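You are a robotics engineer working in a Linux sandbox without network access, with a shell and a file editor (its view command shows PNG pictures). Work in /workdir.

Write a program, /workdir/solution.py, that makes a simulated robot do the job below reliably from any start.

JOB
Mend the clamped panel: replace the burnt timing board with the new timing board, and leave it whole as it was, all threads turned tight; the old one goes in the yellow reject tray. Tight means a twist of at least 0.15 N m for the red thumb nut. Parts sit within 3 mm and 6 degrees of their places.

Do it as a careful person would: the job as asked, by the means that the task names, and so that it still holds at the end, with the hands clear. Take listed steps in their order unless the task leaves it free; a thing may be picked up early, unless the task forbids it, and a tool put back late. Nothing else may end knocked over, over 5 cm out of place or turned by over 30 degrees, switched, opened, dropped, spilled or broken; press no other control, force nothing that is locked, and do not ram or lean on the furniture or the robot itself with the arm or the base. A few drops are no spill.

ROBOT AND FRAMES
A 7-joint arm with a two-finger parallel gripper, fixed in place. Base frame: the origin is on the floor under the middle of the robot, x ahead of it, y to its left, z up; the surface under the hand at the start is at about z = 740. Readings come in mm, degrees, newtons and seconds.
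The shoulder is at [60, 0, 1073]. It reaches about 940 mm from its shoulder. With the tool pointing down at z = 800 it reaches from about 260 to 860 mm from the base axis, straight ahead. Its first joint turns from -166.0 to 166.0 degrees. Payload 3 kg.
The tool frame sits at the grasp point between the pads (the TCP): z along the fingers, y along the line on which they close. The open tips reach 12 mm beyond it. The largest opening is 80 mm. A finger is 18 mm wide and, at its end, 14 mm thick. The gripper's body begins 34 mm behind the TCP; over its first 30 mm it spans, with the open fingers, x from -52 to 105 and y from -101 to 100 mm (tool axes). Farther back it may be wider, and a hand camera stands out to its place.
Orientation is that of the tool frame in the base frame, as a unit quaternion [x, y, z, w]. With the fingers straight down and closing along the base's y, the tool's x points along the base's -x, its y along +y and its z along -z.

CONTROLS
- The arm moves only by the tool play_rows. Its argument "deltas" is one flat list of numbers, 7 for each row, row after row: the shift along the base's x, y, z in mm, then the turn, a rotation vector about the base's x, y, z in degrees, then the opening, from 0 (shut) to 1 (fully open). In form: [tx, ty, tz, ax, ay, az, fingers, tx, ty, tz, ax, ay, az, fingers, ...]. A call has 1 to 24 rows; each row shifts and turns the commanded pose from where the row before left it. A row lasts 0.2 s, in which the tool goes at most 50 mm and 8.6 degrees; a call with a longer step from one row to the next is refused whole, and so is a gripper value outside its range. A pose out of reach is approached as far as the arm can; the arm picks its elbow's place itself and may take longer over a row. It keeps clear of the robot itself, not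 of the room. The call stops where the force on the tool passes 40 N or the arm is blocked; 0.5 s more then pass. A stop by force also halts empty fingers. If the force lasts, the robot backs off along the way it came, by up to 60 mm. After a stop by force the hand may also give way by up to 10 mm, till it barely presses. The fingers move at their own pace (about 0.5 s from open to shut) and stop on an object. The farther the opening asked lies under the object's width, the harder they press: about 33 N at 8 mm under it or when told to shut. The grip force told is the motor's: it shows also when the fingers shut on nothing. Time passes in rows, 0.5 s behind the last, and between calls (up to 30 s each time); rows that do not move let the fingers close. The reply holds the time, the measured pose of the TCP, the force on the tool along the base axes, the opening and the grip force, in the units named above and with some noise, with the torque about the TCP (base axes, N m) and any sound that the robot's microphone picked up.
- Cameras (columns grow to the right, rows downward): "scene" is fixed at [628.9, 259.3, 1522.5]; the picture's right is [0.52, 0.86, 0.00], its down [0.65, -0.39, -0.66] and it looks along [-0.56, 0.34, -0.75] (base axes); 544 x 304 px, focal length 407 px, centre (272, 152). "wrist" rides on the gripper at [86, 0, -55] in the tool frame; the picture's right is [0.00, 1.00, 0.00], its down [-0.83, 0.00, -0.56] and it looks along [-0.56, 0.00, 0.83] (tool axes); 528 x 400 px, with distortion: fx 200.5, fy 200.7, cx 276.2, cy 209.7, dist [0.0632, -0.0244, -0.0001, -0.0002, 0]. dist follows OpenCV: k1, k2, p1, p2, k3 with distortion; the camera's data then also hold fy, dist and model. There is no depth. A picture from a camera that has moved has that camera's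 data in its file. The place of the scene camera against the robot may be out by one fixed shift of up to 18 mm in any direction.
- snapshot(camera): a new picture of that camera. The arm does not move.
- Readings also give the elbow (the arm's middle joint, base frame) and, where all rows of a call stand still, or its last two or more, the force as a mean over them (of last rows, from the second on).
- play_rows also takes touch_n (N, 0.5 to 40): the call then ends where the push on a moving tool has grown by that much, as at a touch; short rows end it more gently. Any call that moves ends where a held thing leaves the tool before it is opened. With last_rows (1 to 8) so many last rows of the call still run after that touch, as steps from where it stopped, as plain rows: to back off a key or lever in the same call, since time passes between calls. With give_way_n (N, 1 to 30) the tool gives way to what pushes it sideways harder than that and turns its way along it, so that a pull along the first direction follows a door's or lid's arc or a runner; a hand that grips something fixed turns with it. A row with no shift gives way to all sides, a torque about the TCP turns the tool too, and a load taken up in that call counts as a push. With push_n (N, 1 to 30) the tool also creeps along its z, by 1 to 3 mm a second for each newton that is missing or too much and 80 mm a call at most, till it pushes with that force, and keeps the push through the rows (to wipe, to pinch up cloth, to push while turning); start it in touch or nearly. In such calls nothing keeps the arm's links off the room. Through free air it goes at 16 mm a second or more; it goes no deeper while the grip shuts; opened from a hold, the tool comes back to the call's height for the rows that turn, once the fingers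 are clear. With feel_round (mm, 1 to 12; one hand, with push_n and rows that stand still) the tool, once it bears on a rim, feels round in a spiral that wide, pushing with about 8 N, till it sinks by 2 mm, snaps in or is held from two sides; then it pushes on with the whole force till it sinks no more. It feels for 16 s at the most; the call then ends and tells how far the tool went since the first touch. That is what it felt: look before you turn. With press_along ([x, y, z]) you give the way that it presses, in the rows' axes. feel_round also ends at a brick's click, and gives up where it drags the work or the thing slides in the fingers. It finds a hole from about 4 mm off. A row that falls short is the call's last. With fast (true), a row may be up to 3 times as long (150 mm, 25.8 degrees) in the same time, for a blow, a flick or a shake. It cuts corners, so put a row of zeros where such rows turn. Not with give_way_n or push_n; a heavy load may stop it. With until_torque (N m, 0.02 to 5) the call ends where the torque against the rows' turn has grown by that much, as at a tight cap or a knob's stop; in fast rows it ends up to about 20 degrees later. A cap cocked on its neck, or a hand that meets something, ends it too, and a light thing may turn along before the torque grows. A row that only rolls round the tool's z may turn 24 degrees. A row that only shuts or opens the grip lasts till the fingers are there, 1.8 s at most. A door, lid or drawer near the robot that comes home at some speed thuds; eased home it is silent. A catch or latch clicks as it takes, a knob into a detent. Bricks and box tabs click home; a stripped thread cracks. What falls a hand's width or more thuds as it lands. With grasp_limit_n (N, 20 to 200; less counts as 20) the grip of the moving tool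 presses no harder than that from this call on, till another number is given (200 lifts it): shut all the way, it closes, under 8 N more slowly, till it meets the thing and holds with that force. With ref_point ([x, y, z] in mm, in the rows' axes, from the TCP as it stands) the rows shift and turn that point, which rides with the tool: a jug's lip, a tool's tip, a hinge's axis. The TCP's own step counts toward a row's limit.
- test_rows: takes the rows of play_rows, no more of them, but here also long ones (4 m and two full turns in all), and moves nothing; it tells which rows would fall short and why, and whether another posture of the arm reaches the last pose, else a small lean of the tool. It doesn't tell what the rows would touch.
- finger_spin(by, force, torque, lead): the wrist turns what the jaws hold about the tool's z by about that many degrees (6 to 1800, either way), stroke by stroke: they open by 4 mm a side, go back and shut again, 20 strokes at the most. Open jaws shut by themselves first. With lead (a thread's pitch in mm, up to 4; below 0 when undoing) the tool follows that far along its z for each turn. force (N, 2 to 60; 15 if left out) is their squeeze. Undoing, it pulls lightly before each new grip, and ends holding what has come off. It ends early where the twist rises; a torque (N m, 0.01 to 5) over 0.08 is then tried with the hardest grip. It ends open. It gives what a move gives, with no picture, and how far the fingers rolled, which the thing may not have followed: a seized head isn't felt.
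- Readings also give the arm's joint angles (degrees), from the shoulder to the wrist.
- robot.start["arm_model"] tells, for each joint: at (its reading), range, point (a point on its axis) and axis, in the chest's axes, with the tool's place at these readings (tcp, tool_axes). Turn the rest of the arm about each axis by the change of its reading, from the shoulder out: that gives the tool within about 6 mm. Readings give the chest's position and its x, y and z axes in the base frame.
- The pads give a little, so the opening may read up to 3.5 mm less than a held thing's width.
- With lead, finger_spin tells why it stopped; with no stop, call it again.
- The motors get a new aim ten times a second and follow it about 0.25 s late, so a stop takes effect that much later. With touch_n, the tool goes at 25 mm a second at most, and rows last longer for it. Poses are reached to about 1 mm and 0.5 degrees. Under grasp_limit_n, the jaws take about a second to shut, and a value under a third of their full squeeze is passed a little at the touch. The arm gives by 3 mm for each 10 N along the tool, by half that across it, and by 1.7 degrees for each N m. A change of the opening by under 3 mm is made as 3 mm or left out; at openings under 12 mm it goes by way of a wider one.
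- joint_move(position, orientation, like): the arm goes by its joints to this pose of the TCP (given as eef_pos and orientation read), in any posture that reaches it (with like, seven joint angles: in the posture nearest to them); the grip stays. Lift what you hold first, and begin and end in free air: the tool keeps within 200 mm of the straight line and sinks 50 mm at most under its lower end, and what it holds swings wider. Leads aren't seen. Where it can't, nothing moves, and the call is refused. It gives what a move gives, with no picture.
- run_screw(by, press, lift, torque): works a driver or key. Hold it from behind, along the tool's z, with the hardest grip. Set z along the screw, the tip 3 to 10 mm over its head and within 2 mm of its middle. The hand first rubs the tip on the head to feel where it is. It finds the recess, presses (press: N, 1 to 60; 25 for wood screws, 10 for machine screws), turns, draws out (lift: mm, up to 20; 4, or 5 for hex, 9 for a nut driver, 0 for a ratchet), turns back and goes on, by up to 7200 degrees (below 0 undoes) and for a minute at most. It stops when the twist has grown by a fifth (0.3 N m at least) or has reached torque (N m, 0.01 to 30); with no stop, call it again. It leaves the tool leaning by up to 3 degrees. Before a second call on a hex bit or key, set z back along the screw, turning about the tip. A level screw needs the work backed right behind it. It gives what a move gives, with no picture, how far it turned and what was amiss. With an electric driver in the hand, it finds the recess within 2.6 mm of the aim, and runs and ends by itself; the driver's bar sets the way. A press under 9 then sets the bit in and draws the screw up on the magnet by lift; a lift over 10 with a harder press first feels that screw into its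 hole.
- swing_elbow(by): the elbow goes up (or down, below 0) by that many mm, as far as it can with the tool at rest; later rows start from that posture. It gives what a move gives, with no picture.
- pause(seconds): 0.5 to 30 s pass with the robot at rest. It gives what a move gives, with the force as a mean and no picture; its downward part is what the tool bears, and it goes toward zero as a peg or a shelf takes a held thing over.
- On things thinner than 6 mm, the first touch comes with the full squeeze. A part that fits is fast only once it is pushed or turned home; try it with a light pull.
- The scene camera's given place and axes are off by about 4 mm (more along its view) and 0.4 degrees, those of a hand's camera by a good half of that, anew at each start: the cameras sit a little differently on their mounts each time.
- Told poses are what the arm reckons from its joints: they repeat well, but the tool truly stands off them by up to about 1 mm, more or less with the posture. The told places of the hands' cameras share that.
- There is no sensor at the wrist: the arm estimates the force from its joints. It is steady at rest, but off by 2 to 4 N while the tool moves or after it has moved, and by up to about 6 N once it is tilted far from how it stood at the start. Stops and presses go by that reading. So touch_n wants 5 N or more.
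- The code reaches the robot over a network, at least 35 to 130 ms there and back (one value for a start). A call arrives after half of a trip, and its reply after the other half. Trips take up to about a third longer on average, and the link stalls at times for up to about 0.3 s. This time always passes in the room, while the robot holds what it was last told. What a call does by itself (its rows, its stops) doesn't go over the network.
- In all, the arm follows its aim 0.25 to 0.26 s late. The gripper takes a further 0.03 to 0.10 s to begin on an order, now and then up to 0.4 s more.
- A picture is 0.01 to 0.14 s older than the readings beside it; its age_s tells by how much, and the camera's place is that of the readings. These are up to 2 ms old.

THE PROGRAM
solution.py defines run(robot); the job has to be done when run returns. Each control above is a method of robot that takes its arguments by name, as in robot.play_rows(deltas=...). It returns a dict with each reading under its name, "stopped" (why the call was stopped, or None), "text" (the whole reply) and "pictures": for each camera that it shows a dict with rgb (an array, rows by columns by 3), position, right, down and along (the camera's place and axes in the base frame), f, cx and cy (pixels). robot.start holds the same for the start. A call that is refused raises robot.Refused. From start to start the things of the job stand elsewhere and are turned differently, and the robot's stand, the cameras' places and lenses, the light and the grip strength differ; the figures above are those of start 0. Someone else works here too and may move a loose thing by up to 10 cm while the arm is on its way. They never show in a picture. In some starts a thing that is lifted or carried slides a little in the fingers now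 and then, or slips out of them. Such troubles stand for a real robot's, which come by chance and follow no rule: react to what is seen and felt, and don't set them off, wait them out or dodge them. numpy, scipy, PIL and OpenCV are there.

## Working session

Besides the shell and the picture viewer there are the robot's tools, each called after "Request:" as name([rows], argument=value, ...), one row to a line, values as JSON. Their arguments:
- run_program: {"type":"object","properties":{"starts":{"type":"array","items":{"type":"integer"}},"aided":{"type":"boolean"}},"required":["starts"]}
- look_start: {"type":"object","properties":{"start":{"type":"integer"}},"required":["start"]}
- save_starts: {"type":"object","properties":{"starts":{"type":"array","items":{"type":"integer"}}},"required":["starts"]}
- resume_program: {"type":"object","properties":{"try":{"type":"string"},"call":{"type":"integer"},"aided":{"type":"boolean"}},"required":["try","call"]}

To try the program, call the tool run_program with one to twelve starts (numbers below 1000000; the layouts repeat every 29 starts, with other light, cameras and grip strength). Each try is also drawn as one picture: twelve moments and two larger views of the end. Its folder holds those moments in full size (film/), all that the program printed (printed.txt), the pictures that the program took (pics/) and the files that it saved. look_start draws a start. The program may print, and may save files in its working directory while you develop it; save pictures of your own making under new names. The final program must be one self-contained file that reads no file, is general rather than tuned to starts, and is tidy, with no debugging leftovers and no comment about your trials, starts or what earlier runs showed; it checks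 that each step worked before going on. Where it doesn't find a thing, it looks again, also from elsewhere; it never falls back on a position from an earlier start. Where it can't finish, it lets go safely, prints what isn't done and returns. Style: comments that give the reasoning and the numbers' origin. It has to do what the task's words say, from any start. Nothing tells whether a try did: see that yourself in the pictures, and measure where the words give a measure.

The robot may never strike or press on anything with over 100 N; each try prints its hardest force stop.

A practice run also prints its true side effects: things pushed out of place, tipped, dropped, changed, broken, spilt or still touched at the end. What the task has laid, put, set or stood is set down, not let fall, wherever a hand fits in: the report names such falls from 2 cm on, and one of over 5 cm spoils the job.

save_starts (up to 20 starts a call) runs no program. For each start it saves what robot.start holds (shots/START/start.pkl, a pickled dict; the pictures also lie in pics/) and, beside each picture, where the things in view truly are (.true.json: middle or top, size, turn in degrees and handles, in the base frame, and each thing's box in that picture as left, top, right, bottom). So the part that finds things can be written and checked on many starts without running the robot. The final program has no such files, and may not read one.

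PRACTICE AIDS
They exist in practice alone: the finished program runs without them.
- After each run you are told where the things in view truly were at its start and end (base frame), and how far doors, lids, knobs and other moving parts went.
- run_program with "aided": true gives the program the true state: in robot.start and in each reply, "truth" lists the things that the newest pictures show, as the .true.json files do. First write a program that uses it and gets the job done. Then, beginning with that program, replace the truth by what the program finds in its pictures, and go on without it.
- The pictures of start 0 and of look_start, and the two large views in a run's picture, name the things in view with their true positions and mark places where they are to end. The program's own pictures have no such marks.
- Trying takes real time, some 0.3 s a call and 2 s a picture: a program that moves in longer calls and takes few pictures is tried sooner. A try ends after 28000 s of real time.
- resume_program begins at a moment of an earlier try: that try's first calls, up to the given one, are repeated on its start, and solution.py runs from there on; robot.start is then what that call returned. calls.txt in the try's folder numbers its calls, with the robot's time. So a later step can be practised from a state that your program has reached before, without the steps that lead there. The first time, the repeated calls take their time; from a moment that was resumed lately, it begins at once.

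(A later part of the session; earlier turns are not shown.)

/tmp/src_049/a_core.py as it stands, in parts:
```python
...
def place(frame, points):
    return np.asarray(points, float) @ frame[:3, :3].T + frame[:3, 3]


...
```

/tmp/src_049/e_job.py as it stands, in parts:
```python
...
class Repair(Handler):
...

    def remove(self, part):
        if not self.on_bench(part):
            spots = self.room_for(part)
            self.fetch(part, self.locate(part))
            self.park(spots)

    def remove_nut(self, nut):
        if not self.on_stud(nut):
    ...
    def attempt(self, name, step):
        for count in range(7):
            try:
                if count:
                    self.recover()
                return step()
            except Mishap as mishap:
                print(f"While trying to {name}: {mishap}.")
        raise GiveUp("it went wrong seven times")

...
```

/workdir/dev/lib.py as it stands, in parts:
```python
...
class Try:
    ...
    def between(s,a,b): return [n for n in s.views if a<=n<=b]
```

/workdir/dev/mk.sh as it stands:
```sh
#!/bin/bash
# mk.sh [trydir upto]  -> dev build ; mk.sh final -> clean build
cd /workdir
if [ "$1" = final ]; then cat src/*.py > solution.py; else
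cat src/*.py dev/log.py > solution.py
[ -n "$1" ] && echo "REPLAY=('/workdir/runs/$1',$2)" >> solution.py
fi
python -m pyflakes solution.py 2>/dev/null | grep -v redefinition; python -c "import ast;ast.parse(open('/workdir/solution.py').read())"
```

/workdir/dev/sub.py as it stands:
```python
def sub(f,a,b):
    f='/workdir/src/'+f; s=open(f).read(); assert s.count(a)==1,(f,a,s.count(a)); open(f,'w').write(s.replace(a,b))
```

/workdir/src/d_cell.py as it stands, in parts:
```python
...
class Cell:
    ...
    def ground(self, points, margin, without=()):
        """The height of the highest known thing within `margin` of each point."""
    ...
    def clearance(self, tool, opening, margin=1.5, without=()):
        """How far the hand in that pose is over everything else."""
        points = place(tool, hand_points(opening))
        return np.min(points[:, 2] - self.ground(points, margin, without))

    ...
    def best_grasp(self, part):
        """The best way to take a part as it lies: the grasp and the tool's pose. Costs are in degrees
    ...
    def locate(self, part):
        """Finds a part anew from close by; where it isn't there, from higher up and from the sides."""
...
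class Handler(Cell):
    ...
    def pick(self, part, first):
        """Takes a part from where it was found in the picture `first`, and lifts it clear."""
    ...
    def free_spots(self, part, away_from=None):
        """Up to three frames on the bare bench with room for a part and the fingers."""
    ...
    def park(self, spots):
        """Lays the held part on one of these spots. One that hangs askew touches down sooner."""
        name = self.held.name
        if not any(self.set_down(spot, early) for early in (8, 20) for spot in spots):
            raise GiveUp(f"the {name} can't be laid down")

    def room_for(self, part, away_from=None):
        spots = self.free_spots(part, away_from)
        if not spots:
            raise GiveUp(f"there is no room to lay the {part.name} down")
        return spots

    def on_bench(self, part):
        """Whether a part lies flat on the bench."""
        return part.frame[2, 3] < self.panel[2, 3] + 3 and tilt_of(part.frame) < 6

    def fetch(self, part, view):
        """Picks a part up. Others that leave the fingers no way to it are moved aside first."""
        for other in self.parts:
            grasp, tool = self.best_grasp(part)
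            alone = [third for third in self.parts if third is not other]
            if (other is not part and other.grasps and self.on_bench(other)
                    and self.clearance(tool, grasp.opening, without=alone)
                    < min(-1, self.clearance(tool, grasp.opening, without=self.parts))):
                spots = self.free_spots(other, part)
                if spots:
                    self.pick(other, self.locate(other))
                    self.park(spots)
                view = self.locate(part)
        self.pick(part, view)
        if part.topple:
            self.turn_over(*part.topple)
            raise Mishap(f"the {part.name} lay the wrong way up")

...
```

Request:
run_program(starts=[203,205,207,209,211,213,215,217], aided=true)

```text
start 203: the program ran to its end; ended at 843 s after 531 calls; force stops 0; side effects: none; picture: runs/050_start203/film.png
truly, at the start (base frame, mm): new timing board middle [318.0, 466.0, 761.0], turned -12.0 degrees; shield cover middle [80.0, 591.0, 789.0], turned 0.0 degrees; amber cable link middle [50.0, 573.0, 780.0], turned 0.0 degrees; amber cable link middle [110.0, 573.0, 780.0], turned 0.0 degrees; red thumb nut middle [33.0, 613.0, 797.0], turned 0.0 degrees; red thumb nut middle [127.0, 613.0, 797.0], turned 0.0 degrees; yellow reject tray top [320.0, 633.0, 744.0], turned 180.0 degrees; board rest middle [318.0, 466.0, 749.0], turned -12.0 degrees; small brown carton left bottom flap middle [530.0, 443.0, 748.0], turned to 0.0 degrees (shut 90.0, open 0.0); small brown carton left wall middle [530.0, 523.0, 748.0], turned to 2.0 degrees (shut 90.0, open 0.0); yellow reject tray middle [320.0, 633.0, 751.0], turned 0.0 degrees; small brown carton front bottom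 flap middle [565.0, 439.0, 742.0], turned to 0.0 degrees (shut 90.0, open 0.0); small brown carton middle [565.0, 523.0, 742.0], turned 0.0 degrees; small brown carton left top flap middle [530.0, 603.0, 748.0], turned to 0.0 degrees (shut 90.0, open 0.0); small brown carton front top flap middle [565.0, 607.0, 742.0], turned to 0.0 degrees (shut 90.0, open 0.0); timing board box middle [515.0, 708.0, 754.0], turned 3.0 degrees
truly, at the end (base frame, mm): shield cover middle [80.0, 591.0, 789.0], turned 0.0 degrees; amber cable link middle [50.0, 573.0, 780.0], turned 0.0 degrees; amber cable link middle [110.0, 573.0, 780.0], turned 0.0 degrees; red thumb nut middle [33.0, 613.0, 797.0], turned 110.0 degrees; red thumb nut middle [127.0, 613.0, 797.0], turned 59.0 degrees; burnt timing board middle [320.0, 635.0, 747.0], turned 90.0 degrees; yellow reject tray top [320.0, 633.0, 744.0], turned 180.0 degrees; timing board leaflet middle [155.0, 863.0, 873.0], turned 2.0 degrees; yellow reject tray middle [320.0, 633.0, 751.0], turned 0.0 degrees; board rest middle [318.0, 466.0, 749.0], turned -12.0 degrees; clear lens middle [-138.0, 668.0, 755.0], turned 180.0 degrees; clear lens middle [-138.0, 713.0, 755.0], turned 180.0 degrees; push rivet middle [-138.0, 758.0, 751.0], turned 180.0 degrees; clear lens middle [-182.0, 668.0, 755.0], turned 180.0 degrees; corner guide middle [-138.0, 803.0, 760.0], turned 0.0 degrees; clear lens middle [-182.0, 713.0, 755.0], turned 180.0 degrees
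truly, parts that move: small brown carton left bottom flap turns from 90 (shut) to 0 (open) degrees: 0 at the start, 0 to 0 on the way, 0 at the end; small brown carton left wall turns from 90 (shut) to 0 (open) degrees: 2 at the start, 2 to 2 on the way, 2 at the end; small brown carton front bottom flap turns from 90 (shut) to 0 (open) degrees: 0 at the start, 0 to 0 on the way, 0 at the end; small brown carton left top flap turns from 90 (shut) to 0 (open) degrees: 0 at the start, 0 to 0 on the way, 0 at the end; small brown carton front top flap turns from 90 (shut) to 0 (open) degrees: 0 at the start, 0 to 0 on the way, 0 at the end
[184] While trying to take off the shield cover: it slipped out of the fingers.
[295] While trying to plug in the left cable link: it slipped out of the fingers.
[371] While trying to tighten the left thumb nut: it slipped out of the fingers.
[454] While trying to tighten the right thumb nut: it slipped out of the fingers.
end

start 205: the program ran to its end; ended at 1037 s after 654 calls; force stops 0; side effects: none; picture: runs/050_start205/film.png
truly, at the start (base frame, mm): new timing board middle [647.0, 212.0, 761.0], turned -13.0 degrees; shield cover middle [546.0, 503.0, 789.0], turned -45.0 degrees; amber cable link middle [511.0, 511.0, 780.0], turned -45.0 degrees; amber cable link middle [554.0, 469.0, 780.0], turned -45.0 degrees; red thumb nut middle [528.0, 552.0, 797.0], turned -45.0 degrees; red thumb nut middle [594.0, 485.0, 797.0], turned -45.0 degrees; yellow reject tray top [745.0, 363.0, 744.0], turned 135.0 degrees; small brown carton left bottom flap middle [759.0, 80.0, 748.0], turned to 0.0 degrees (shut 90.0, open 0.0); board rest middle [647.0, 212.0, 749.0], turned -13.0 degrees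; small brown carton front bottom flap middle [781.0, 52.0, 742.0], turned to 0.0 degrees (shut 90.0, open 0.0)
truly, at the end (base frame, mm): shield cover middle [546.0, 503.0, 789.0], turned -45.0 degrees; amber cable link middle [511.0, 511.0, 780.0], turned -45.0 degrees; amber cable link middle [554.0, 469.0, 780.0], turned 135.0 degrees; red thumb nut middle [528.0, 552.0, 797.0], turned 135.0 degrees; red thumb nut middle [594.0, 485.0, 797.0], turned 167.0 degrees; burnt timing board middle [745.0, 365.0, 747.0], turned 45.0 degrees; yellow reject tray top [745.0, 363.0, 744.0], turned 135.0 degrees; timing board leaflet middle [800.0, 599.0, 873.0], turned -49.0 degrees; yellow reject tray middle [745.0, 363.0, 751.0], turned -45.0 degrees; clear lens middle [477.0, 743.0, 755.0], turned 135.0 degrees; board rest middle [647.0, 212.0, 749.0], turned -13.0 degrees; push rivet middle [509.0, 775.0, 751.0], turned 135.0 degrees; corner guide middle [541.0, 807.0, 760.0], turned -45.0 degrees; clear lens middle [446.0, 774.0, 755.0], turned 135.0 degrees; push rivet middle [478.0, 806.0, 751.0], turned 135.0 degrees; pink parts mat middle [478.0, 806.0, 745.0], turned -45.0 degrees
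truly, parts that move: small brown carton left bottom flap turns from 90 (shut) to 0 (open) degrees: 0 at the start, 0 to 0 on the way, 0 at the end; small brown carton front bottom flap turns from 90 (shut) to 0 (open) degrees: 0 at the start, 0 to 0 on the way, 0 at the end; small brown carton left wall turns from 90 (shut) to 0 (open) degrees: 2 at the start, 2 to 2 on the way, 2 at the end; small brown carton left top flap turns from 90 (shut) to 0 (open) degrees: 0 at the start, 0 to 0 on the way, 0 at the end; small brown carton front top flap turns from 90 (shut) to 0 (open) degrees: 0 at the start, 0 to 0 on the way, 0 at the end
[93] While trying to take off the right thumb nut: it slipped out of the fingers.
[183] While trying to take off the left thumb nut: it slipped out of the fingers.
[315] While trying to plug in the left cable link: it slipped out of the fingers.
[352] While trying to plug in the right cable link: it slipped out of the fingers.
[372] While trying to plug in the right cable link: the right cable link lay the wrong way up.
[425] While trying to tighten the left thumb nut: it slipped out of the fingers.
[535] While trying to tighten the right thumb nut: it slipped out of the fingers.
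end

start 207: the program ran to its end; ended at 296 s after 177 calls; force stops 0; side effects: none; picture: runs/050_start207/film.png
truly, at the start (base frame, mm): new timing board middle [175.0, 417.0, 761.0], turned -18.0 degrees; shield cover middle [30.0, 591.0, 789.0], turned 0.0 degrees; amber cable link middle [0.0, 573.0, 780.0], turned 0.0 degrees; amber cable link middle [60.0, 573.0, 780.0], turned 0.0 degrees; red thumb nut middle [-17.0, 613.0, 797.0], turned 0.0 degrees; red thumb nut middle [77.0, 613.0, 797.0], turned 0.0 degrees; yellow reject tray top [270.0, 633.0, 744.0], turned 180.0 degrees; board rest middle [175.0, 417.0, 749.0], turned -18.0 degrees; yellow reject tray middle [270.0, 633.0, 751.0], turned 0.0 degrees
truly, at the end (base frame, mm): new timing board middle [175.0, 417.0, 761.0], turned -18.0 degrees; shield cover middle [30.0, 591.0, 789.0], turned 0.0 degrees; amber cable link middle [0.0, 573.0, 780.0], turned 0.0 degrees; amber cable link middle [60.0, 573.0, 780.0], turned 0.0 degrees; red thumb nut middle [-54.0, 453.0, 747.0], turned 18.0 degrees; red thumb nut middle [12.0, 439.0, 747.0], turned -10.0 degrees; yellow reject tray top [270.0, 633.0, 744.0], turned 180.0 degrees; board rest middle [175.0, 417.0, 749.0], turned -18.0 degrees; clear lens middle [-188.0, 668.0, 755.0], turned 180.0 degrees; yellow reject tray middle [270.0, 633.0, 751.0], turned 0.0 degrees; clear lens middle [-188.0, 713.0, 755.0], turned 180.0 degrees; clear lens middle [-232.0, 668.0, 755.0], turned 180.0 degrees; clear lens middle [-232.0, 713.0, 755.0], turned 180.0 degrees; push rivet middle [-188.0, 758.0, 751.0], turned 180.0 degrees; timing board leaflet middle [122.0, 874.0, 873.0], turned -13.0 degrees; clear lens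 middle [-276.0, 668.0, 755.0], turned 180.0 degrees
truly, parts that move: small brown carton left bottom flap turns from 90 (shut) to 0 (open) degrees: 0 at the start, 0 to 0 on the way, 0 at the end; small brown carton left wall turns from 90 (shut) to 0 (open) degrees: 2 at the start, 2 to 2 on the way, 2 at the end; small brown carton left top flap turns from 90 (shut) to 0 (open) degrees: 0 at the start, 0 to 0 on the way, 0 at the end; small brown carton front bottom flap turns from 90 (shut) to 0 (open) degrees: 0 at the start, 0 to 0 on the way, 0 at the end; small brown carton front top flap turns from 90 (shut) to 0 (open) degrees: 0 at the start, 0 to 0 on the way, 0 at the end
[93] While trying to take off the right thumb nut: it slipped out of the fingers.
[168] While trying to take off the left thumb nut: it slipped out of the fingers.
[177] Stopped: there is no room to lay the shield cover down. Not done: take off the shield cover; take off the right cable link; take off the left cable link; lay the burnt board in the reject tray; fit the new timing board; plug in the left cable link; plug in the right cable link; put the shield cover on; tighten the left thumb nut; tighten the right thumb nut.
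end

start 209: the program ran to its end; ended at 503 s after 305 calls; force stops 0; side effects: none; picture: runs/050_start209/film.png
truly, at the start (base frame, mm): new timing board middle [330.0, 550.0, 761.0], turned -6.0 degrees; shield cover middle [80.0, 691.0, 789.0], turned 0.0 degrees; amber cable link middle [50.0, 673.0, 780.0], turned 0.0 degrees; amber cable link middle [110.0, 673.0, 780.0], turned 0.0 degrees; red thumb nut middle [33.0, 713.0, 797.0], turned 0.0 degrees; red thumb nut middle [127.0, 713.0, 797.0], turned 0.0 degrees; yellow reject tray top [320.0, 733.0, 744.0], turned -180.0 degrees; clear lens middle [-138.0, 768.0, 755.0], turned -180.0 degrees; clear lens middle [-182.0, 768.0, 755.0], turned -180.0 degrees; clear lens middle [-226.0, 768.0, 755.0], turned -180.0 degrees
truly, at the end (base frame, mm): new timing board middle [330.0, 550.0, 761.0], turned -6.0 degrees; shield cover middle [63.0, 557.0, 755.0], turned 0.0 degrees; amber cable link middle [125.0, 598.0, 757.0], turned 0.0 degrees; amber cable link middle [150.0, 549.0, 744.0], turned 0.0 degrees; red thumb nut middle [-25.0, 515.0, 747.0], turned 13.0 degrees; red thumb nut middle [40.0, 487.0, 747.0], turned -39.0 degrees; burnt timing board middle [80.0, 703.0, 775.0], turned 0.0 degrees; yellow reject tray top [320.0, 733.0, 744.0], turned -180.0 degrees; board rest middle [330.0, 550.0, 749.0], turned -6.0 degrees; yellow reject tray middle [320.0, 733.0, 751.0], turned 0.0 degrees; clear lens middle [-138.0, 768.0, 755.0], turned -180.0 degrees; clear lens middle [-138.0, 813.0, 755.0], turned -180.0 degrees; clear lens middle [-182.0, 768.0, 755.0], turned -180.0 degrees; push rivet middle [-138.0, 858.0, 751.0], turned -180.0 degrees; timing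 board leaflet middle [194.0, 975.0, 873.0], turned -5.0 degrees; clear lens middle [-182.0, 813.0, 755.0], turned -180.0 degrees
truly, parts that move: small brown carton left bottom flap turns from 90 (shut) to 0 (open) degrees: 0 at the start, 0 to 0 on the way, 0 at the end; small brown carton left wall turns from 90 (shut) to 0 (open) degrees: 2 at the start, 2 to 2 on the way, 2 at the end; small brown carton left top flap turns from 90 (shut) to 0 (open) degrees: 0 at the start, 0 to 0 on the way, 0 at the end; small brown carton front top flap turns from 90 (shut) to 0 (open) degrees: 0 at the start, 0 to 0 on the way, 0 at the end; small brown carton front bottom flap turns from 90 (shut) to 0 (open) degrees: 0 at the start, 0 to 0 on the way, 0 at the end
[170] While trying to take off the left thumb nut: it slipped out of the fingers.
[217] While trying to take off the left cable link: it slipped out of the fingers.
[230] While trying to take off the left cable link: the left cable link has moved.
[243] While trying to take off the left cable link: the left cable link has moved.
[256] While trying to take off the left cable link: the left cable link has moved.
[269] While trying to take off the left cable link: the left cable link has moved.
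[282] While trying to take off the left cable link: the left cable link has moved.
[303] While trying to take off the left cable link: the left cable link has moved.
[305] Stopped: it went wrong seven times. Not done: take off the left cable link; lay the burnt board in the reject tray; fit the new timing board; plug in the left cable link; plug in the right cable link; put the shield cover on; tighten the left thumb nut; tighten the right thumb nut.
end

start 211: the program ran to its end; ended at 1016 s after 571 calls; force stops 0; side effects: none; picture: runs/050_start211/film.png
truly, at the start (base frame, mm): new timing board middle [299.0, 550.0, 761.0], turned 2.0 degrees; shield cover middle [30.0, 641.0, 789.0], turned 0.0 degrees; red thumb nut middle [-17.0, 663.0, 797.0], turned 0.0 degrees; red thumb nut middle [77.0, 663.0, 797.0], turned 0.0 degrees; yellow reject tray top [270.0, 683.0, 744.0], turned 180.0 degrees; board rest middle [299.0, 550.0, 749.0], turned 2.0 degrees; yellow reject tray middle [270.0, 683.0, 751.0], turned 0.0 degrees
truly, at the end (base frame, mm): shield cover middle [31.0, 642.0, 789.0], turned 0.0 degrees; red thumb nut middle [-17.0, 663.0, 797.0], turned -167.0 degrees; red thumb nut middle [77.0, 663.0, 797.0], turned 15.0 degrees; burnt timing board middle [270.0, 683.0, 747.0], turned 90.0 degrees; yellow reject tray top [270.0, 683.0, 744.0], turned 180.0 degrees; yellow reject tray middle [270.0, 683.0, 751.0], turned 0.0 degrees; timing board leaflet middle [124.0, 941.0, 873.0], turned 13.0 degrees; board rest middle [299.0, 550.0, 749.0], turned 2.0 degrees; clear lens middle [-188.0, 718.0, 755.0], turned 180.0 degrees; clear lens middle [-188.0, 763.0, 755.0], turned 180.0 degrees; push rivet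 middle [-188.0, 808.0, 751.0], turned 180.0 degrees; clear lens middle [-232.0, 718.0, 755.0], turned 180.0 degrees; corner guide middle [-188.0, 853.0, 760.0], turned 0.0 degrees; clear lens middle [-232.0, 763.0, 755.0], turned 180.0 degrees; push rivet middle [-232.0, 808.0, 751.0], turned 180.0 degrees; pink parts mat middle [-232.0, 808.0, 745.0], turned 0.0 degrees
truly, parts that move: small brown carton left bottom flap turns from 90 (shut) to 0 (open) degrees: 0 at the start, 0 to 0 on the way, 0 at the end; small brown carton left wall turns from 90 (shut) to 0 (open) degrees: 2 at the start, 2 to 2 on the way, 2 at the end; small brown carton left top flap turns from 90 (shut) to 0 (open) degrees: 0 at the start, 0 to 0 on the way, 0 at the end; small brown carton front bottom flap turns from 90 (shut) to 0 (open) degrees: 0 at the start, 0 to 0 on the way, 0 at the end; small brown carton front top flap turns from 90 (shut) to 0 (open) degrees: 0 at the start, 0 to 0 on the way, 0 at the end
[97] While trying to take off the right thumb nut: it slipped out of the fingers.
[174] While trying to take off the left thumb nut: it slipped out of the fingers.
[222] While trying to take off the right cable link: it slipped out of the fingers.
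[240] While trying to take off the left cable link: it slipped out of the fingers.
[257] While trying to lay the burnt board in the reject tray: it slipped out of the fingers.
[293] While trying to fit the new timing board: it slipped out of the fingers.
[366] While trying to put the shield cover on: it slipped out of the fingers.
[400] While trying to tighten the left thumb nut: it slipped out of the fingers.
end

start 213: the program ran to its end; ended at 1135 s after 674 calls; force stops 0; side effects: none; picture: runs/050_start213/film.png
truly, at the start (base frame, mm): new timing board middle [339.0, 569.0, 761.0], turned -14.0 degrees; shield cover middle [130.0, 691.0, 789.0], turned 0.0 degrees; amber cable link middle [100.0, 673.0, 780.0], turned 0.0 degrees; amber cable link middle [160.0, 673.0, 780.0], turned 0.0 degrees; red thumb nut middle [83.0, 713.0, 797.0], turned 0.0 degrees; red thumb nut middle [177.0, 713.0, 797.0], turned 0.0 degrees; yellow reject tray top [370.0, 733.0, 744.0], turned 180.0 degrees; clear lens middle [-88.0, 768.0, 755.0], turned 180.0 degrees; clear lens middle [-132.0, 768.0, 755.0], turned 180.0 degrees; clear lens middle [-176.0, 768.0, 755.0], turned 180.0 degrees; clear lens middle [-88.0, 813.0, 755.0], turned 180.0 degrees; clear lens middle [-132.0, 813.0, 755.0], turned 180.0 degrees
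truly, at the end (base frame, mm): shield cover middle [130.0, 691.0, 789.0], turned 0.0 degrees; amber cable link middle [100.0, 673.0, 780.0], turned 0.0 degrees; amber cable link middle [160.0, 673.0, 780.0], turned 0.0 degrees; red thumb nut middle [83.0, 713.0, 797.0], turned -139.0 degrees; red thumb nut middle [177.0, 713.0, 797.0], turned 111.0 degrees; burnt timing board middle [370.0, 733.0, 747.0], turned 90.0 degrees; yellow reject tray top [370.0, 733.0, 744.0], turned 180.0 degrees; yellow reject tray middle [370.0, 733.0, 751.0], turned 0.0 degrees; board rest middle [339.0, 569.0, 749.0], turned -14.0 degrees; timing board leaflet middle [249.0, 990.0, 873.0], turned 10.0 degrees; clear lens middle [-88.0, 768.0, 755.0], turned 180.0 degrees; clear lens middle [-88.0, 813.0, 755.0], turned 180.0 degrees; push rivet middle [-88.0, 858.0, 751.0], turned 180.0 degrees; clear lens middle [-132.0, 768.0, 755.0], turned 180.0 degrees; corner guide middle [-88.0, 903.0, 760.0], turned 0.0 degrees; clear lens middle [-132.0, 813.0, 755.0], turned 180.0 degrees
truly, parts that move: small brown carton left bottom flap turns from 90 (shut) to 0 (open) degrees: 0 at the start, 0 to 0 on the way, 0 at the end; small brown carton left wall turns from 90 (shut) to 0 (open) degrees: 2 at the start, 2 to 2 on the way, 2 at the end; small brown carton left top flap turns from 90 (shut) to 0 (open) degrees: 0 at the start, 0 to 0 on the way, 0 at the end; small brown carton front bottom flap turns from 90 (shut) to 0 (open) degrees: 0 at the start, 0 to 0 on the way, 0 at the end; small brown carton front top flap turns from 90 (shut) to 0 (open) degrees: 0 at the start, 0 to 0 on the way, 0 at the end
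[95] While trying to take off the right thumb nut: it slipped out of the fingers.
[187] While trying to take off the left thumb nut: it slipped out of the fingers.
[235] While trying to take off the right cable link: it slipped out of the fingers.
[251] While trying to take off the right cable link: the fingers came down on something.
[277] While trying to take off the right cable link: it slipped out of the fingers.
[404] While trying to plug in the right cable link: it slipped out of the fingers.
[422] While trying to plug in the right cable link: the right cable link lay the wrong way up.
[475] While trying to tighten the left thumb nut: it slipped out of the fingers.
[497] While trying to tighten the left thumb nut: the left thumb nut lay the wrong way up.
[582] While trying to tighten the right thumb nut: it slipped out of the fingers.
end

start 215: the program ran to its end; ended at 672 s after 378 calls; force stops 0; side effects: none; picture: runs/050_start215/film.png
truly, at the start (base frame, mm): new timing board middle [250.0, 462.0, 761.0], turned -9.0 degrees; shield cover middle [80.0, 641.0, 789.0], turned 0.0 degrees; amber cable link middle [50.0, 623.0, 780.0], turned 0.0 degrees; amber cable link middle [110.0, 623.0, 780.0], turned 0.0 degrees; red thumb nut middle [33.0, 663.0, 797.0], turned 0.0 degrees; red thumb nut middle [127.0, 663.0, 797.0], turned 0.0 degrees; burnt timing board middle [80.0, 653.0, 775.0], turned 0.0 degrees; yellow reject tray top [320.0, 683.0, 744.0], turned -180.0 degrees; clear lens middle [-226.0, 718.0, 755.0], turned -180.0 degrees; clear lens middle [-182.0, 718.0, 755.0], turned -180.0 degrees
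truly, at the end (base frame, mm): new timing board middle [250.0, 462.0, 761.0], turned -9.0 degrees; shield cover middle [88.0, 506.0, 755.0], turned 0.0 degrees; amber cable link middle [-31.0, 474.0, 744.0], turned 0.0 degrees; amber cable link middle [53.0, 451.0, 759.0], turned -54.0 degrees; red thumb nut middle [1.0, 530.0, 747.0], turned 12.0 degrees; red thumb nut middle [40.0, 437.0, 747.0], turned -42.0 degrees; burnt timing board middle [78.0, 567.0, 759.0], turned 0.0 degrees; yellow reject tray top [320.0, 683.0, 744.0], turned -180.0 degrees; clear lens middle [-138.0, 718.0, 755.0], turned -180.0 degrees; board rest middle [250.0, 462.0, 749.0], turned -9.0 degrees; clear lens middle [-182.0, 718.0, 755.0], turned -180.0 degrees; clear lens middle [-138.0, 763.0, 755.0], turned -180.0 degrees; clear lens middle [-226.0, 718.0, 755.0], turned -180.0 degrees; clear lens middle [-182.0, 763.0, 755.0], turned -180.0 degrees; clear lens middle [-226.0, 763.0, 755.0], turned -180.0 degrees; push rivet middle [-138.0, 808.0, 751.0], turned -180.0 degrees
truly, parts that move: small brown carton left bottom flap turns from 90 (shut) to 0 (open) degrees: 0 at the start, 0 to 0 on the way, 0 at the end; small brown carton left wall turns from 90 (shut) to 0 (open) degrees: 2 at the start, 2 to 2 on the way, 2 at the end; small brown carton left top flap turns from 90 (shut) to 0 (open) degrees: 0 at the start, 0 to 0 on the way, 0 at the end; small brown carton front bottom flap turns from 90 (shut) to 0 (open) degrees: 0 at the start, 0 to 0 on the way, 0 at the end; small brown carton front top flap turns from 90 (shut) to 0 (open) degrees: 0 at the start, 0 to 0 on the way, 0 at the end
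[177] While trying to take off the left thumb nut: it slipped out of the fingers.
[213] While trying to take off the right cable link: it slipped out of the fingers.
[250] While trying to lay the burnt board in the reject tray: it slipped out of the fingers.
[269] While trying to lay the burnt board in the reject tray: the fingers came down on something.
[288] While trying to lay the burnt board in the reject tray: the fingers came down on something.
[308] While trying to lay the burnt board in the reject tray: the fingers came down on something.
[331] While trying to lay the burnt board in the reject tray: it slipped out of the fingers.
[351] While trying to lay the burnt board in the reject tray: the fingers came down on something.
[375] While trying to lay the burnt board in the reject tray: it slipped out of the fingers.
[377] Stopped: it went wrong seven times. Not done: lay the burnt board in the reject tray; fit the new timing board; plug in the left cable link; plug in the right cable link; put the shield cover on; tighten the left thumb nut; tighten the right thumb nut.
end

start 217: the program ran to its end; ended at 976 s after 607 calls; force stops 0; side effects: none; picture: runs/050_start217/film.png
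truly, at the start (base frame, mm): new timing board middle [452.0, 547.0, 761.0], turned -12.0 degrees; shield cover middle [180.0, 641.0, 789.0], turned 0.0 degrees; red thumb nut middle [133.0, 663.0, 797.0], turned 0.0 degrees; red thumb nut middle [227.0, 663.0, 797.0], turned 0.0 degrees; yellow reject tray top [420.0, 683.0, 744.0], turned -180.0 degrees
truly, at the end (base frame, mm): shield cover middle [180.0, 642.0, 789.0], turned 0.0 degrees; red thumb nut middle [133.0, 663.0, 797.0], turned 118.0 degrees; red thumb nut middle [227.0, 663.0, 797.0], turned 100.0 degrees; burnt timing board middle [420.0, 683.0, 747.0], turned -90.0 degrees; yellow reject tray top [421.0, 683.0, 744.0], turned 180.0 degrees; timing board leaflet middle [263.0, 909.0, 873.0], turned 5.0 degrees; yellow reject tray middle [421.0, 683.0, 751.0], turned 0.0 degrees; board rest middle [452.0, 547.0, 749.0], turned -12.0 degrees; clear lens middle [-38.0, 718.0, 755.0], turned -180.0 degrees; clear lens middle [-38.0, 763.0, 755.0], turned -180.0 degrees; clear lens middle [-82.0, 718.0, 755.0], turned -180.0 degrees; clear lens middle [-82.0, 763.0, 755.0], turned -180.0 degrees; push rivet middle [-82.0, 808.0, 751.0], turned -180.0 degrees; pink parts mat middle [-82.0, 808.0, 745.0], turned 0.0 degrees; clear lens middle [-126.0, 718.0, 755.0], turned -180.0 degrees; clear lens middle [-126.0, 763.0, 755.0], turned -180.0 degrees
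truly, parts that move: small brown carton left bottom flap turns from 90 (shut) to 0 (open) degrees: 0 at the start, 0 to 0 on the way, 0 at the end; small brown carton left wall turns from 90 (shut) to 0 (open) degrees: 2 at the start, 2 to 2 on the way, 2 at the end; small brown carton left top flap turns from 90 (shut) to 0 (open) degrees: 0 at the start, 0 to 0 on the way, 0 at the end; small brown carton front bottom flap turns from 90 (shut) to 0 (open) degrees: 0 at the start, 0 to 0 on the way, 0 at the end; small brown carton front top flap turns from 90 (shut) to 0 (open) degrees: 0 at the start, 0 to 0 on the way, 0 at the end
[101] While trying to take off the right thumb nut: it slipped out of the fingers.
[177] While trying to take off the left thumb nut: it slipped out of the fingers.
[243] While trying to lay the burnt board in the reject tray: it slipped out of the fingers.
[299] While trying to plug in the left cable link: it slipped out of the fingers.
[333] While trying to plug in the right cable link: it slipped out of the fingers.
[369] While trying to put the shield cover on: it slipped out of the fingers.
[401] While trying to tighten the left thumb nut: it slipped out of the fingers.
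[419] While trying to tighten the left thumb nut: the left thumb nut lay the wrong way up.
[512] While trying to tighten the right thumb nut: it slipped out of the fingers.
end
```

```bash
cd /workdir; cat dev/show.py; grep -v "      fit" runs/050_start209/log.txt | awk -F'[][ ]' '$2>=205 && $2<=260' | cut -c1-220; grep "      fit" runs/050_start209/log.txt | awk -F'[][ ]' '$2>=228 && $2<=230' | tail -3; grep TRUTH runs/050_start2{09,15}/log.txt
```

```text
exec(open('/workdir/dev/lib.py').read())
# show.py try from to [scale cols]
t=Try(sys.argv[1]); ns=t.between(int(sys.argv[2]),int(sys.argv[3])); sc=float(sys.argv[4]) if len(sys.argv)>4 else .75
ims=[]
for n in ns:
    im=cv2.resize((255*(t.view(n).rgb/255)**.8).astype(np.uint8),None,fx=sc,fy=sc,interpolation=cv2.INTER_AREA if sc<1 else cv2.INTER_CUBIC); cv2.putText(im,str(n),(4,16),0,.6,(0,255,0),2); ims.append(im)
save('pics/m.png',ims,int(sys.argv[5]) if len(sys.argv)>5 else 4)
[205 328s] >>> Done: take off the right cable link
[207 332s] spots left cable link [[106.0, -164.0], [106.0, -200.0], [138.0, -180.0]]
[209 335s] located left cable link [-30.13 -39.95  35.01   0.     0.62] | est-true [-0.41 -0.06  0.06] true yaw 0.0 tilt 0
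[212 339s]    settled [0.5 0.3 0.2 0.1 0.1 0.3] j3 29.7
[213 341s]    feel short 0.0 p [ 49.2 673.  791.1] F [2.5, -1.5, 1.3]
[215 342s] holds left cable link g 0  tilt 0 w 30.0 in [ 0.5  0.5 15.5] sight [ 0.9  0.5 15.4 -0.2  0.8] TRUE in hand [ 0.8  0.1 11.1] yaw 0 tilt 0
[216 344s]    . {'touch_n': 14} p [49.4, 673.0, 819.9] F [0.6, 0.4, 1.8] Tz -0.01 w 30.0  ['heard: pop'] 
[216 344s] INJECT left cable link
[217 347s]    . {} p [144.3, 586.7, 804.2] F [1.1, -0.2, 2.6] Tz -0.1 w 0.0 injected drop [] 
[217 347s] >>> While trying to take off the left cable link: it slipped out of the fingers.
[224 362s] located left cable link [  44.46 -121.48   17.07   89.39    1.17] | est-true [-0.88 -6.64 13.55] true yaw 0.0 tilt 44
[226 367s] spots left cable link [[102.0, -166.0], [102.0, -202.0], [134.0, -182.0]]
[228 369s] located left cable link [  44.37 -121.92   17.84   89.8     1.04] | est-true [-0.97 -7.01 14.31] true yaw 0.0 tilt 44
[230 372s] >>> While trying to take off the left cable link: the left cable link has moved.
[237 384s] located left cable link [  43.28 -122.5    19.42   89.97    1.  ] | est-true [-1.78 -7.73 15.9 ] true yaw 0.0 tilt 44
[239 389s] spots left cable link [[102.0, -166.0], [102.0, -202.0], [134.0, -182.0]]
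[241 391s] located left cable link [  43.27 -122.27   19.38   90.18    0.95] | est-true [-1.78 -7.48 15.86] true yaw 0.0 tilt 44
[243 393s] >>> While trying to take off the left cable link: the left cable link has moved.
[250 405s] located left cable link [  44.26 -121.56   17.94   90.02    1.15] | est-true [-0.71 -6.77 14.41] true yaw 0.0 tilt 44
[252 410s] spots left cable link [[102.0, -166.0], [102.0, -202.0], [134.0, -182.0]]
[254 412s] located left cable link [  44.33 -122.04   18.62   90.29    0.88] | est-true [-0.64 -7.16 15.1 ] true yaw 0.0 tilt 44
[256 414s] >>> While trying to take off the left cable link: the left cable link has moved.
[228 369s]       fit 1 n 4 orange d [0. 0. 0. 0. 0. 0.] q 0.00
[230 372s]       fit 2 n 4 orange d [ 0.04  1.01 -3.48 -1.79  0.46 -0.08] q 0.47
[230 372s]       fit 1 n 4 orange d [0. 0. 0. 0. 0. 0.] q 0.00
runs/050_start209/log.txt:[303 500s] TRUTH [('board', [250.0, -163.0, 21.0], 0), ('cover', [-17.0, -156.0, 14.0], 3), (' link', [45.0, -115.0, 17.0], 44), (' link', [70.0, -164.0, 4.0], 0), ('b nut', [-105.0, -198.0, 6.0], 180), ('b nut', [-40.0, -226.0, 6.0], 0), ('board', [0.0, -10.0, 35.0], 0)]
runs/050_start215/log.txt:[375 669s] TRUTH [('board', [170.0, -201.0, 20.0], 0), ('cover', [8.0, -157.0, 14.0], 3), (' link', [-111.0, -190.0, 3.0], 0), (' link', [-27.0, -212.0, 18.0], 1), ('b nut', [-78.0, -133.0, 6.0], 0), ('b nut', [-40.0, -226.0, 6.0], 0), ('board', [-1.0, -96.0, 18.0], 45)]
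```

```bash
cd /workdir; python dev/show.py 050_start209 226 231 1 3; cp pics/m.png pics/m1.png; grep -v "      fit" runs/050_start215/log.txt | awk -F'[][ ]' '$2>=246' | grep -E "located burnt|holds|While|feel" | cut -c1-200 | head -24; python dev/show.py 050_start215 250 268 0.75 4
```

```text
[248 412s] holds burnt timing board g 1 touch tilt 0 w 30.6 in [-28.3 -29.9  12.5] sight [-28.3 -29.9  12.5 -90.8   1.6] TRUE in hand [-18.5 -30.5  10.8] yaw 90 tilt 0
[250 417s] >>> While trying to lay the burnt board in the reject tray: it slipped out of the fingers.
[255 428s] located burnt timing board [ -1.99 -86.88  24.53   0.11  44.57] | est-true [-0.54  0.38  1.22] true yaw 0.0 tilt 45
[259 442s] located burnt timing board [ -1.93 -86.85  24.31   0.12  44.57] | est-true [-0.48  0.41  1.  ] true yaw 0.0 tilt 45
[269 460s]    feel short 3.5 p [  0.6 531.4 760.5] F [-0.3, -0.5, -1.3]
[269 460s] >>> While trying to lay the burnt board in the reject tray: the fingers came down on something.
[278 479s] located burnt timing board [ -2.03 -86.86  24.48  -0.01  44.33] | est-true [-0.61  0.37  1.21] true yaw 0.0 tilt 45
[288 497s]    feel short 3.9 p [  0.8 530.  760.7] F [1.4, 0.8, -1.4]
[288 497s] >>> While trying to lay the burnt board in the reject tray: the fingers came down on something.
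[297 517s] located burnt timing board [ -2.   -87.01  24.31  -0.02  44.38] | est-true [-0.56  0.22  1.03] true yaw 0.0 tilt 45
[308 539s]    feel short 4.1 p [  0.6 531.1 760.7] F [-0.6, -0.3, 0.2]
[308 539s] >>> While trying to lay the burnt board in the reject tray: the fingers came down on something.
[317 560s] located burnt timing board [ -1.88 -86.86  24.41   0.08  44.48] | est-true [-0.41  0.38  1.12] true yaw 0.0 tilt 45
[327 578s]    feel short 0.4 p [  1.6 470.8 756.6] F [0.3, 1.1, -2.4]
[329 579s] holds right cable link g 0  tilt 0 w 29.9 in [ 0.8 -0.4 15.9] sight [-0.8 -0.4 15.4 -0.8  0.8] TRUE in hand [ 1.3 -0.3 10.6] yaw -0 tilt 1
[331 585s] >>> While trying to lay the burnt board in the reject tray: it slipped out of the fingers.
[340 606s] located burnt timing board [ -2.11 -86.96  24.25  -0.01  44.69] | est-true [-0.68  0.3   0.92] true yaw 0.0 tilt 45
[351 624s]    feel short 13.3 p [  0.4 531.5 769.8] F [-1.5, 2.3, -0.7]
[351 624s] >>> While trying to lay the burnt board in the reject tray: the fingers came down on something.
[360 646s] located burnt timing board [ -1.87 -87.1   24.23   0.14  44.51] | est-true [-0.42  0.15  0.93] true yaw 0.0 tilt 45
[372 665s]    feel short 0.1 p [-32.6 472.7 756.2] F [-0.1, 2.1, 0.7]
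[374 666s] holds left cable link g 0  tilt 0 w 29.9 in [ 0.7 -0.2 15.5] sight [ 1.2 -0.2 15.5  0.5  0.7] TRUE in hand [ 1.5 -0.2 12.3] yaw -0 tilt 0
[375 669s] >>> While trying to lay the burnt board in the reject tray: it slipped out of the fingers.
```

View /workdir/pics/m1.png

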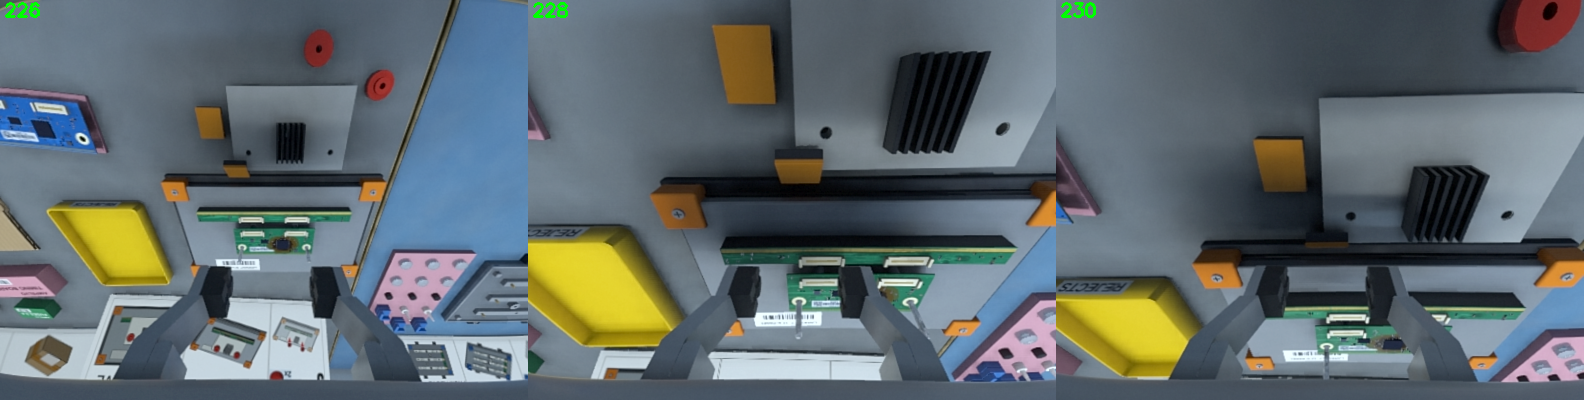

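View /workdir/pics/m.png

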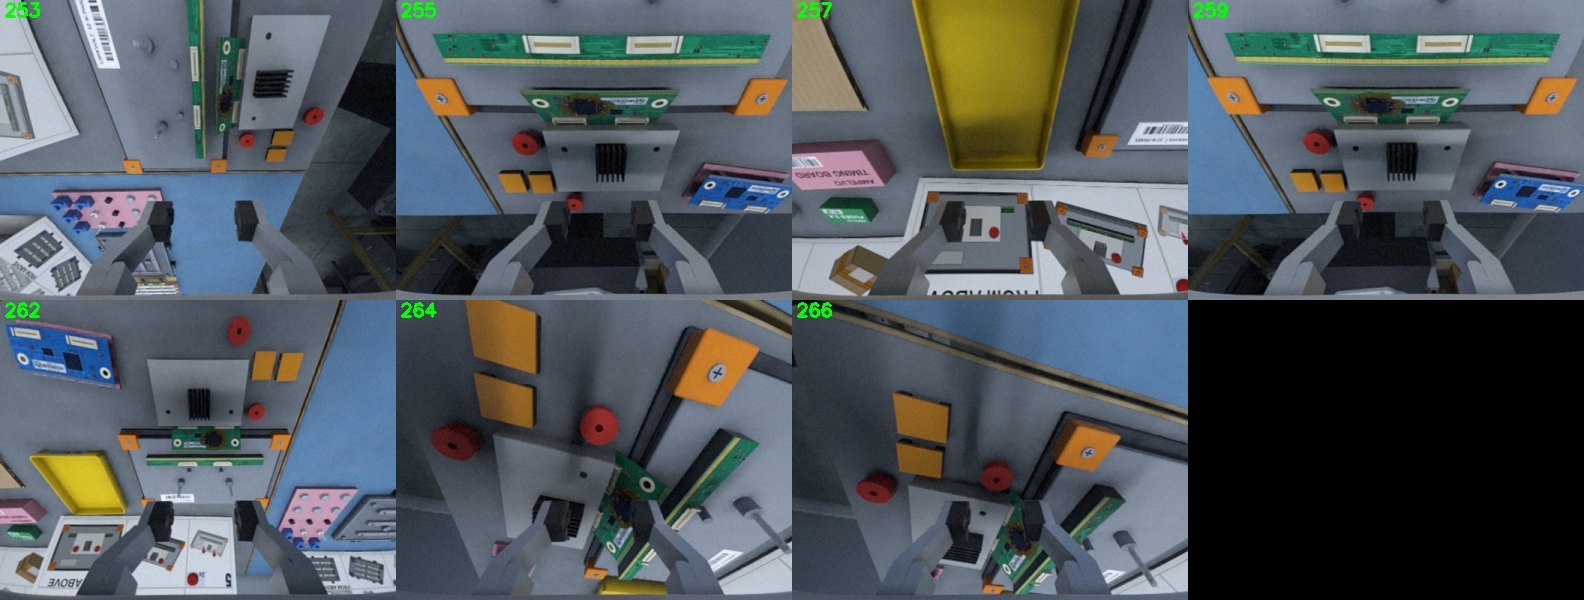

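```bash
cd /workdir; python - <<'EOF'
exec(open('dev/sub.py').read())
sub('d_cell.py','''    def fetch(self, part, view):
        """Picks a part up. Others that leave the fingers no way to it are moved aside first."""
        for other in self.parts:
            grasp, tool = self.best_grasp(part)
            alone = [third for third in self.parts if third is not other]
            if (other is not part and other.grasps and self.on_bench(other)
                    and self.clearance(tool, grasp.opening, without=alone)
                    < min(-1, self.clearance(tool, grasp.opening, without=self.parts))):
                spots = self.free_spots(other, part)
                if spots:
                    self.pick(other, self.locate(other))
                    self.park(spots)
                view = self.locate(part)
''','''    def hinders(self, other, part):
        """Whether another part leaves the fingers no way to this one. After two vain tries it is
        enough that the two lie close together, since the one may lean on the other."""
        rest = [third for third in self.parts if third is not other]
        points = place(part.frame, part.points())
        if len(part.failed) > 1 and np.any(self.ground(points, 8, rest) > self.ground(points, 8, self.parts)):
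            return True
        grasp, tool = self.best_grasp(part)
        return (self.clearance(tool, grasp.opening, without=rest)
                < min(-1, self.clearance(tool, grasp.opening, without=self.parts)))

    def fetch(self, part, view):
        """Picks a part up the right way up. Others that hinder this are moved aside first."""
        for other in self.parts:
            if other is not part and other.grasps and self.on_bench(other) and self.hinders(other, part):
                spots = self.free_spots(other, part)
                if spots:
                    self.pick(other, self.locate(other))
                    self.park(spots)
                    part.astray = True  # it may have settled
                view = self.locate(part)
''')
sub('e_job.py','''    def remove(self, part):
        if not self.on_bench(part):
            spots = self.room_for(part)
            self.fetch(part, self.locate(part))
            self.park(spots)
''','''    def remove(self, part):
        """Lays a part where it is to wait, also one that has fallen elsewhere: the bench has little room."""
        spots = self.room_for(part)
        if not self.on_bench(part) or np.linalg.norm(between(part.frame, spots[0])[:3]) > 20:
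            self.fetch(part, self.locate(part))
            self.park(spots)
''')
sub('e_job.py','''        for count in range(7):
            try:''','''        for count in range(10):
            try:''')
sub('e_job.py','it went wrong seven times','it went wrong ten times')
EOF
for r in 028 039 043 044; do echo "$r: $(ls -d runs/${r}_* | wc -l) tries"; cat runs/${r}_*/printed.txt | grep -o "While.*" | sed 's/While trying to //; s/right \|left //g' | sort | uniq -c; done
```

```text
028: 12 tries
      1 fit the new timing board: it slipped out of the fingers.
      2 plug in the cable link: the cable link has slid in the fingers.
      1 put the shield cover on: it slipped out of the fingers.
039: 6 tries
      1 put the shield cover on: it slipped out of the fingers.
043: 12 tries
      2 plug in the cable link: the cable link has slid in the fingers.
      1 take off the thumb nut: it slipped out of the fingers.
044: 12 tries
      1 fit the new timing board: it slipped out of the fingers.
      1 plug in the cable link: it slipped out of the fingers.
      2 plug in the cable link: the cable link has slid in the fingers.
      2 take off the thumb nut: it slipped out of the fingers.
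```

```bash
cd /workdir; dev/mk.sh; echo "DROP=dict(nut=0.8,link=0.6,cover=0.4,board=0.4)" >> solution.py
```

```text
(no output)
```

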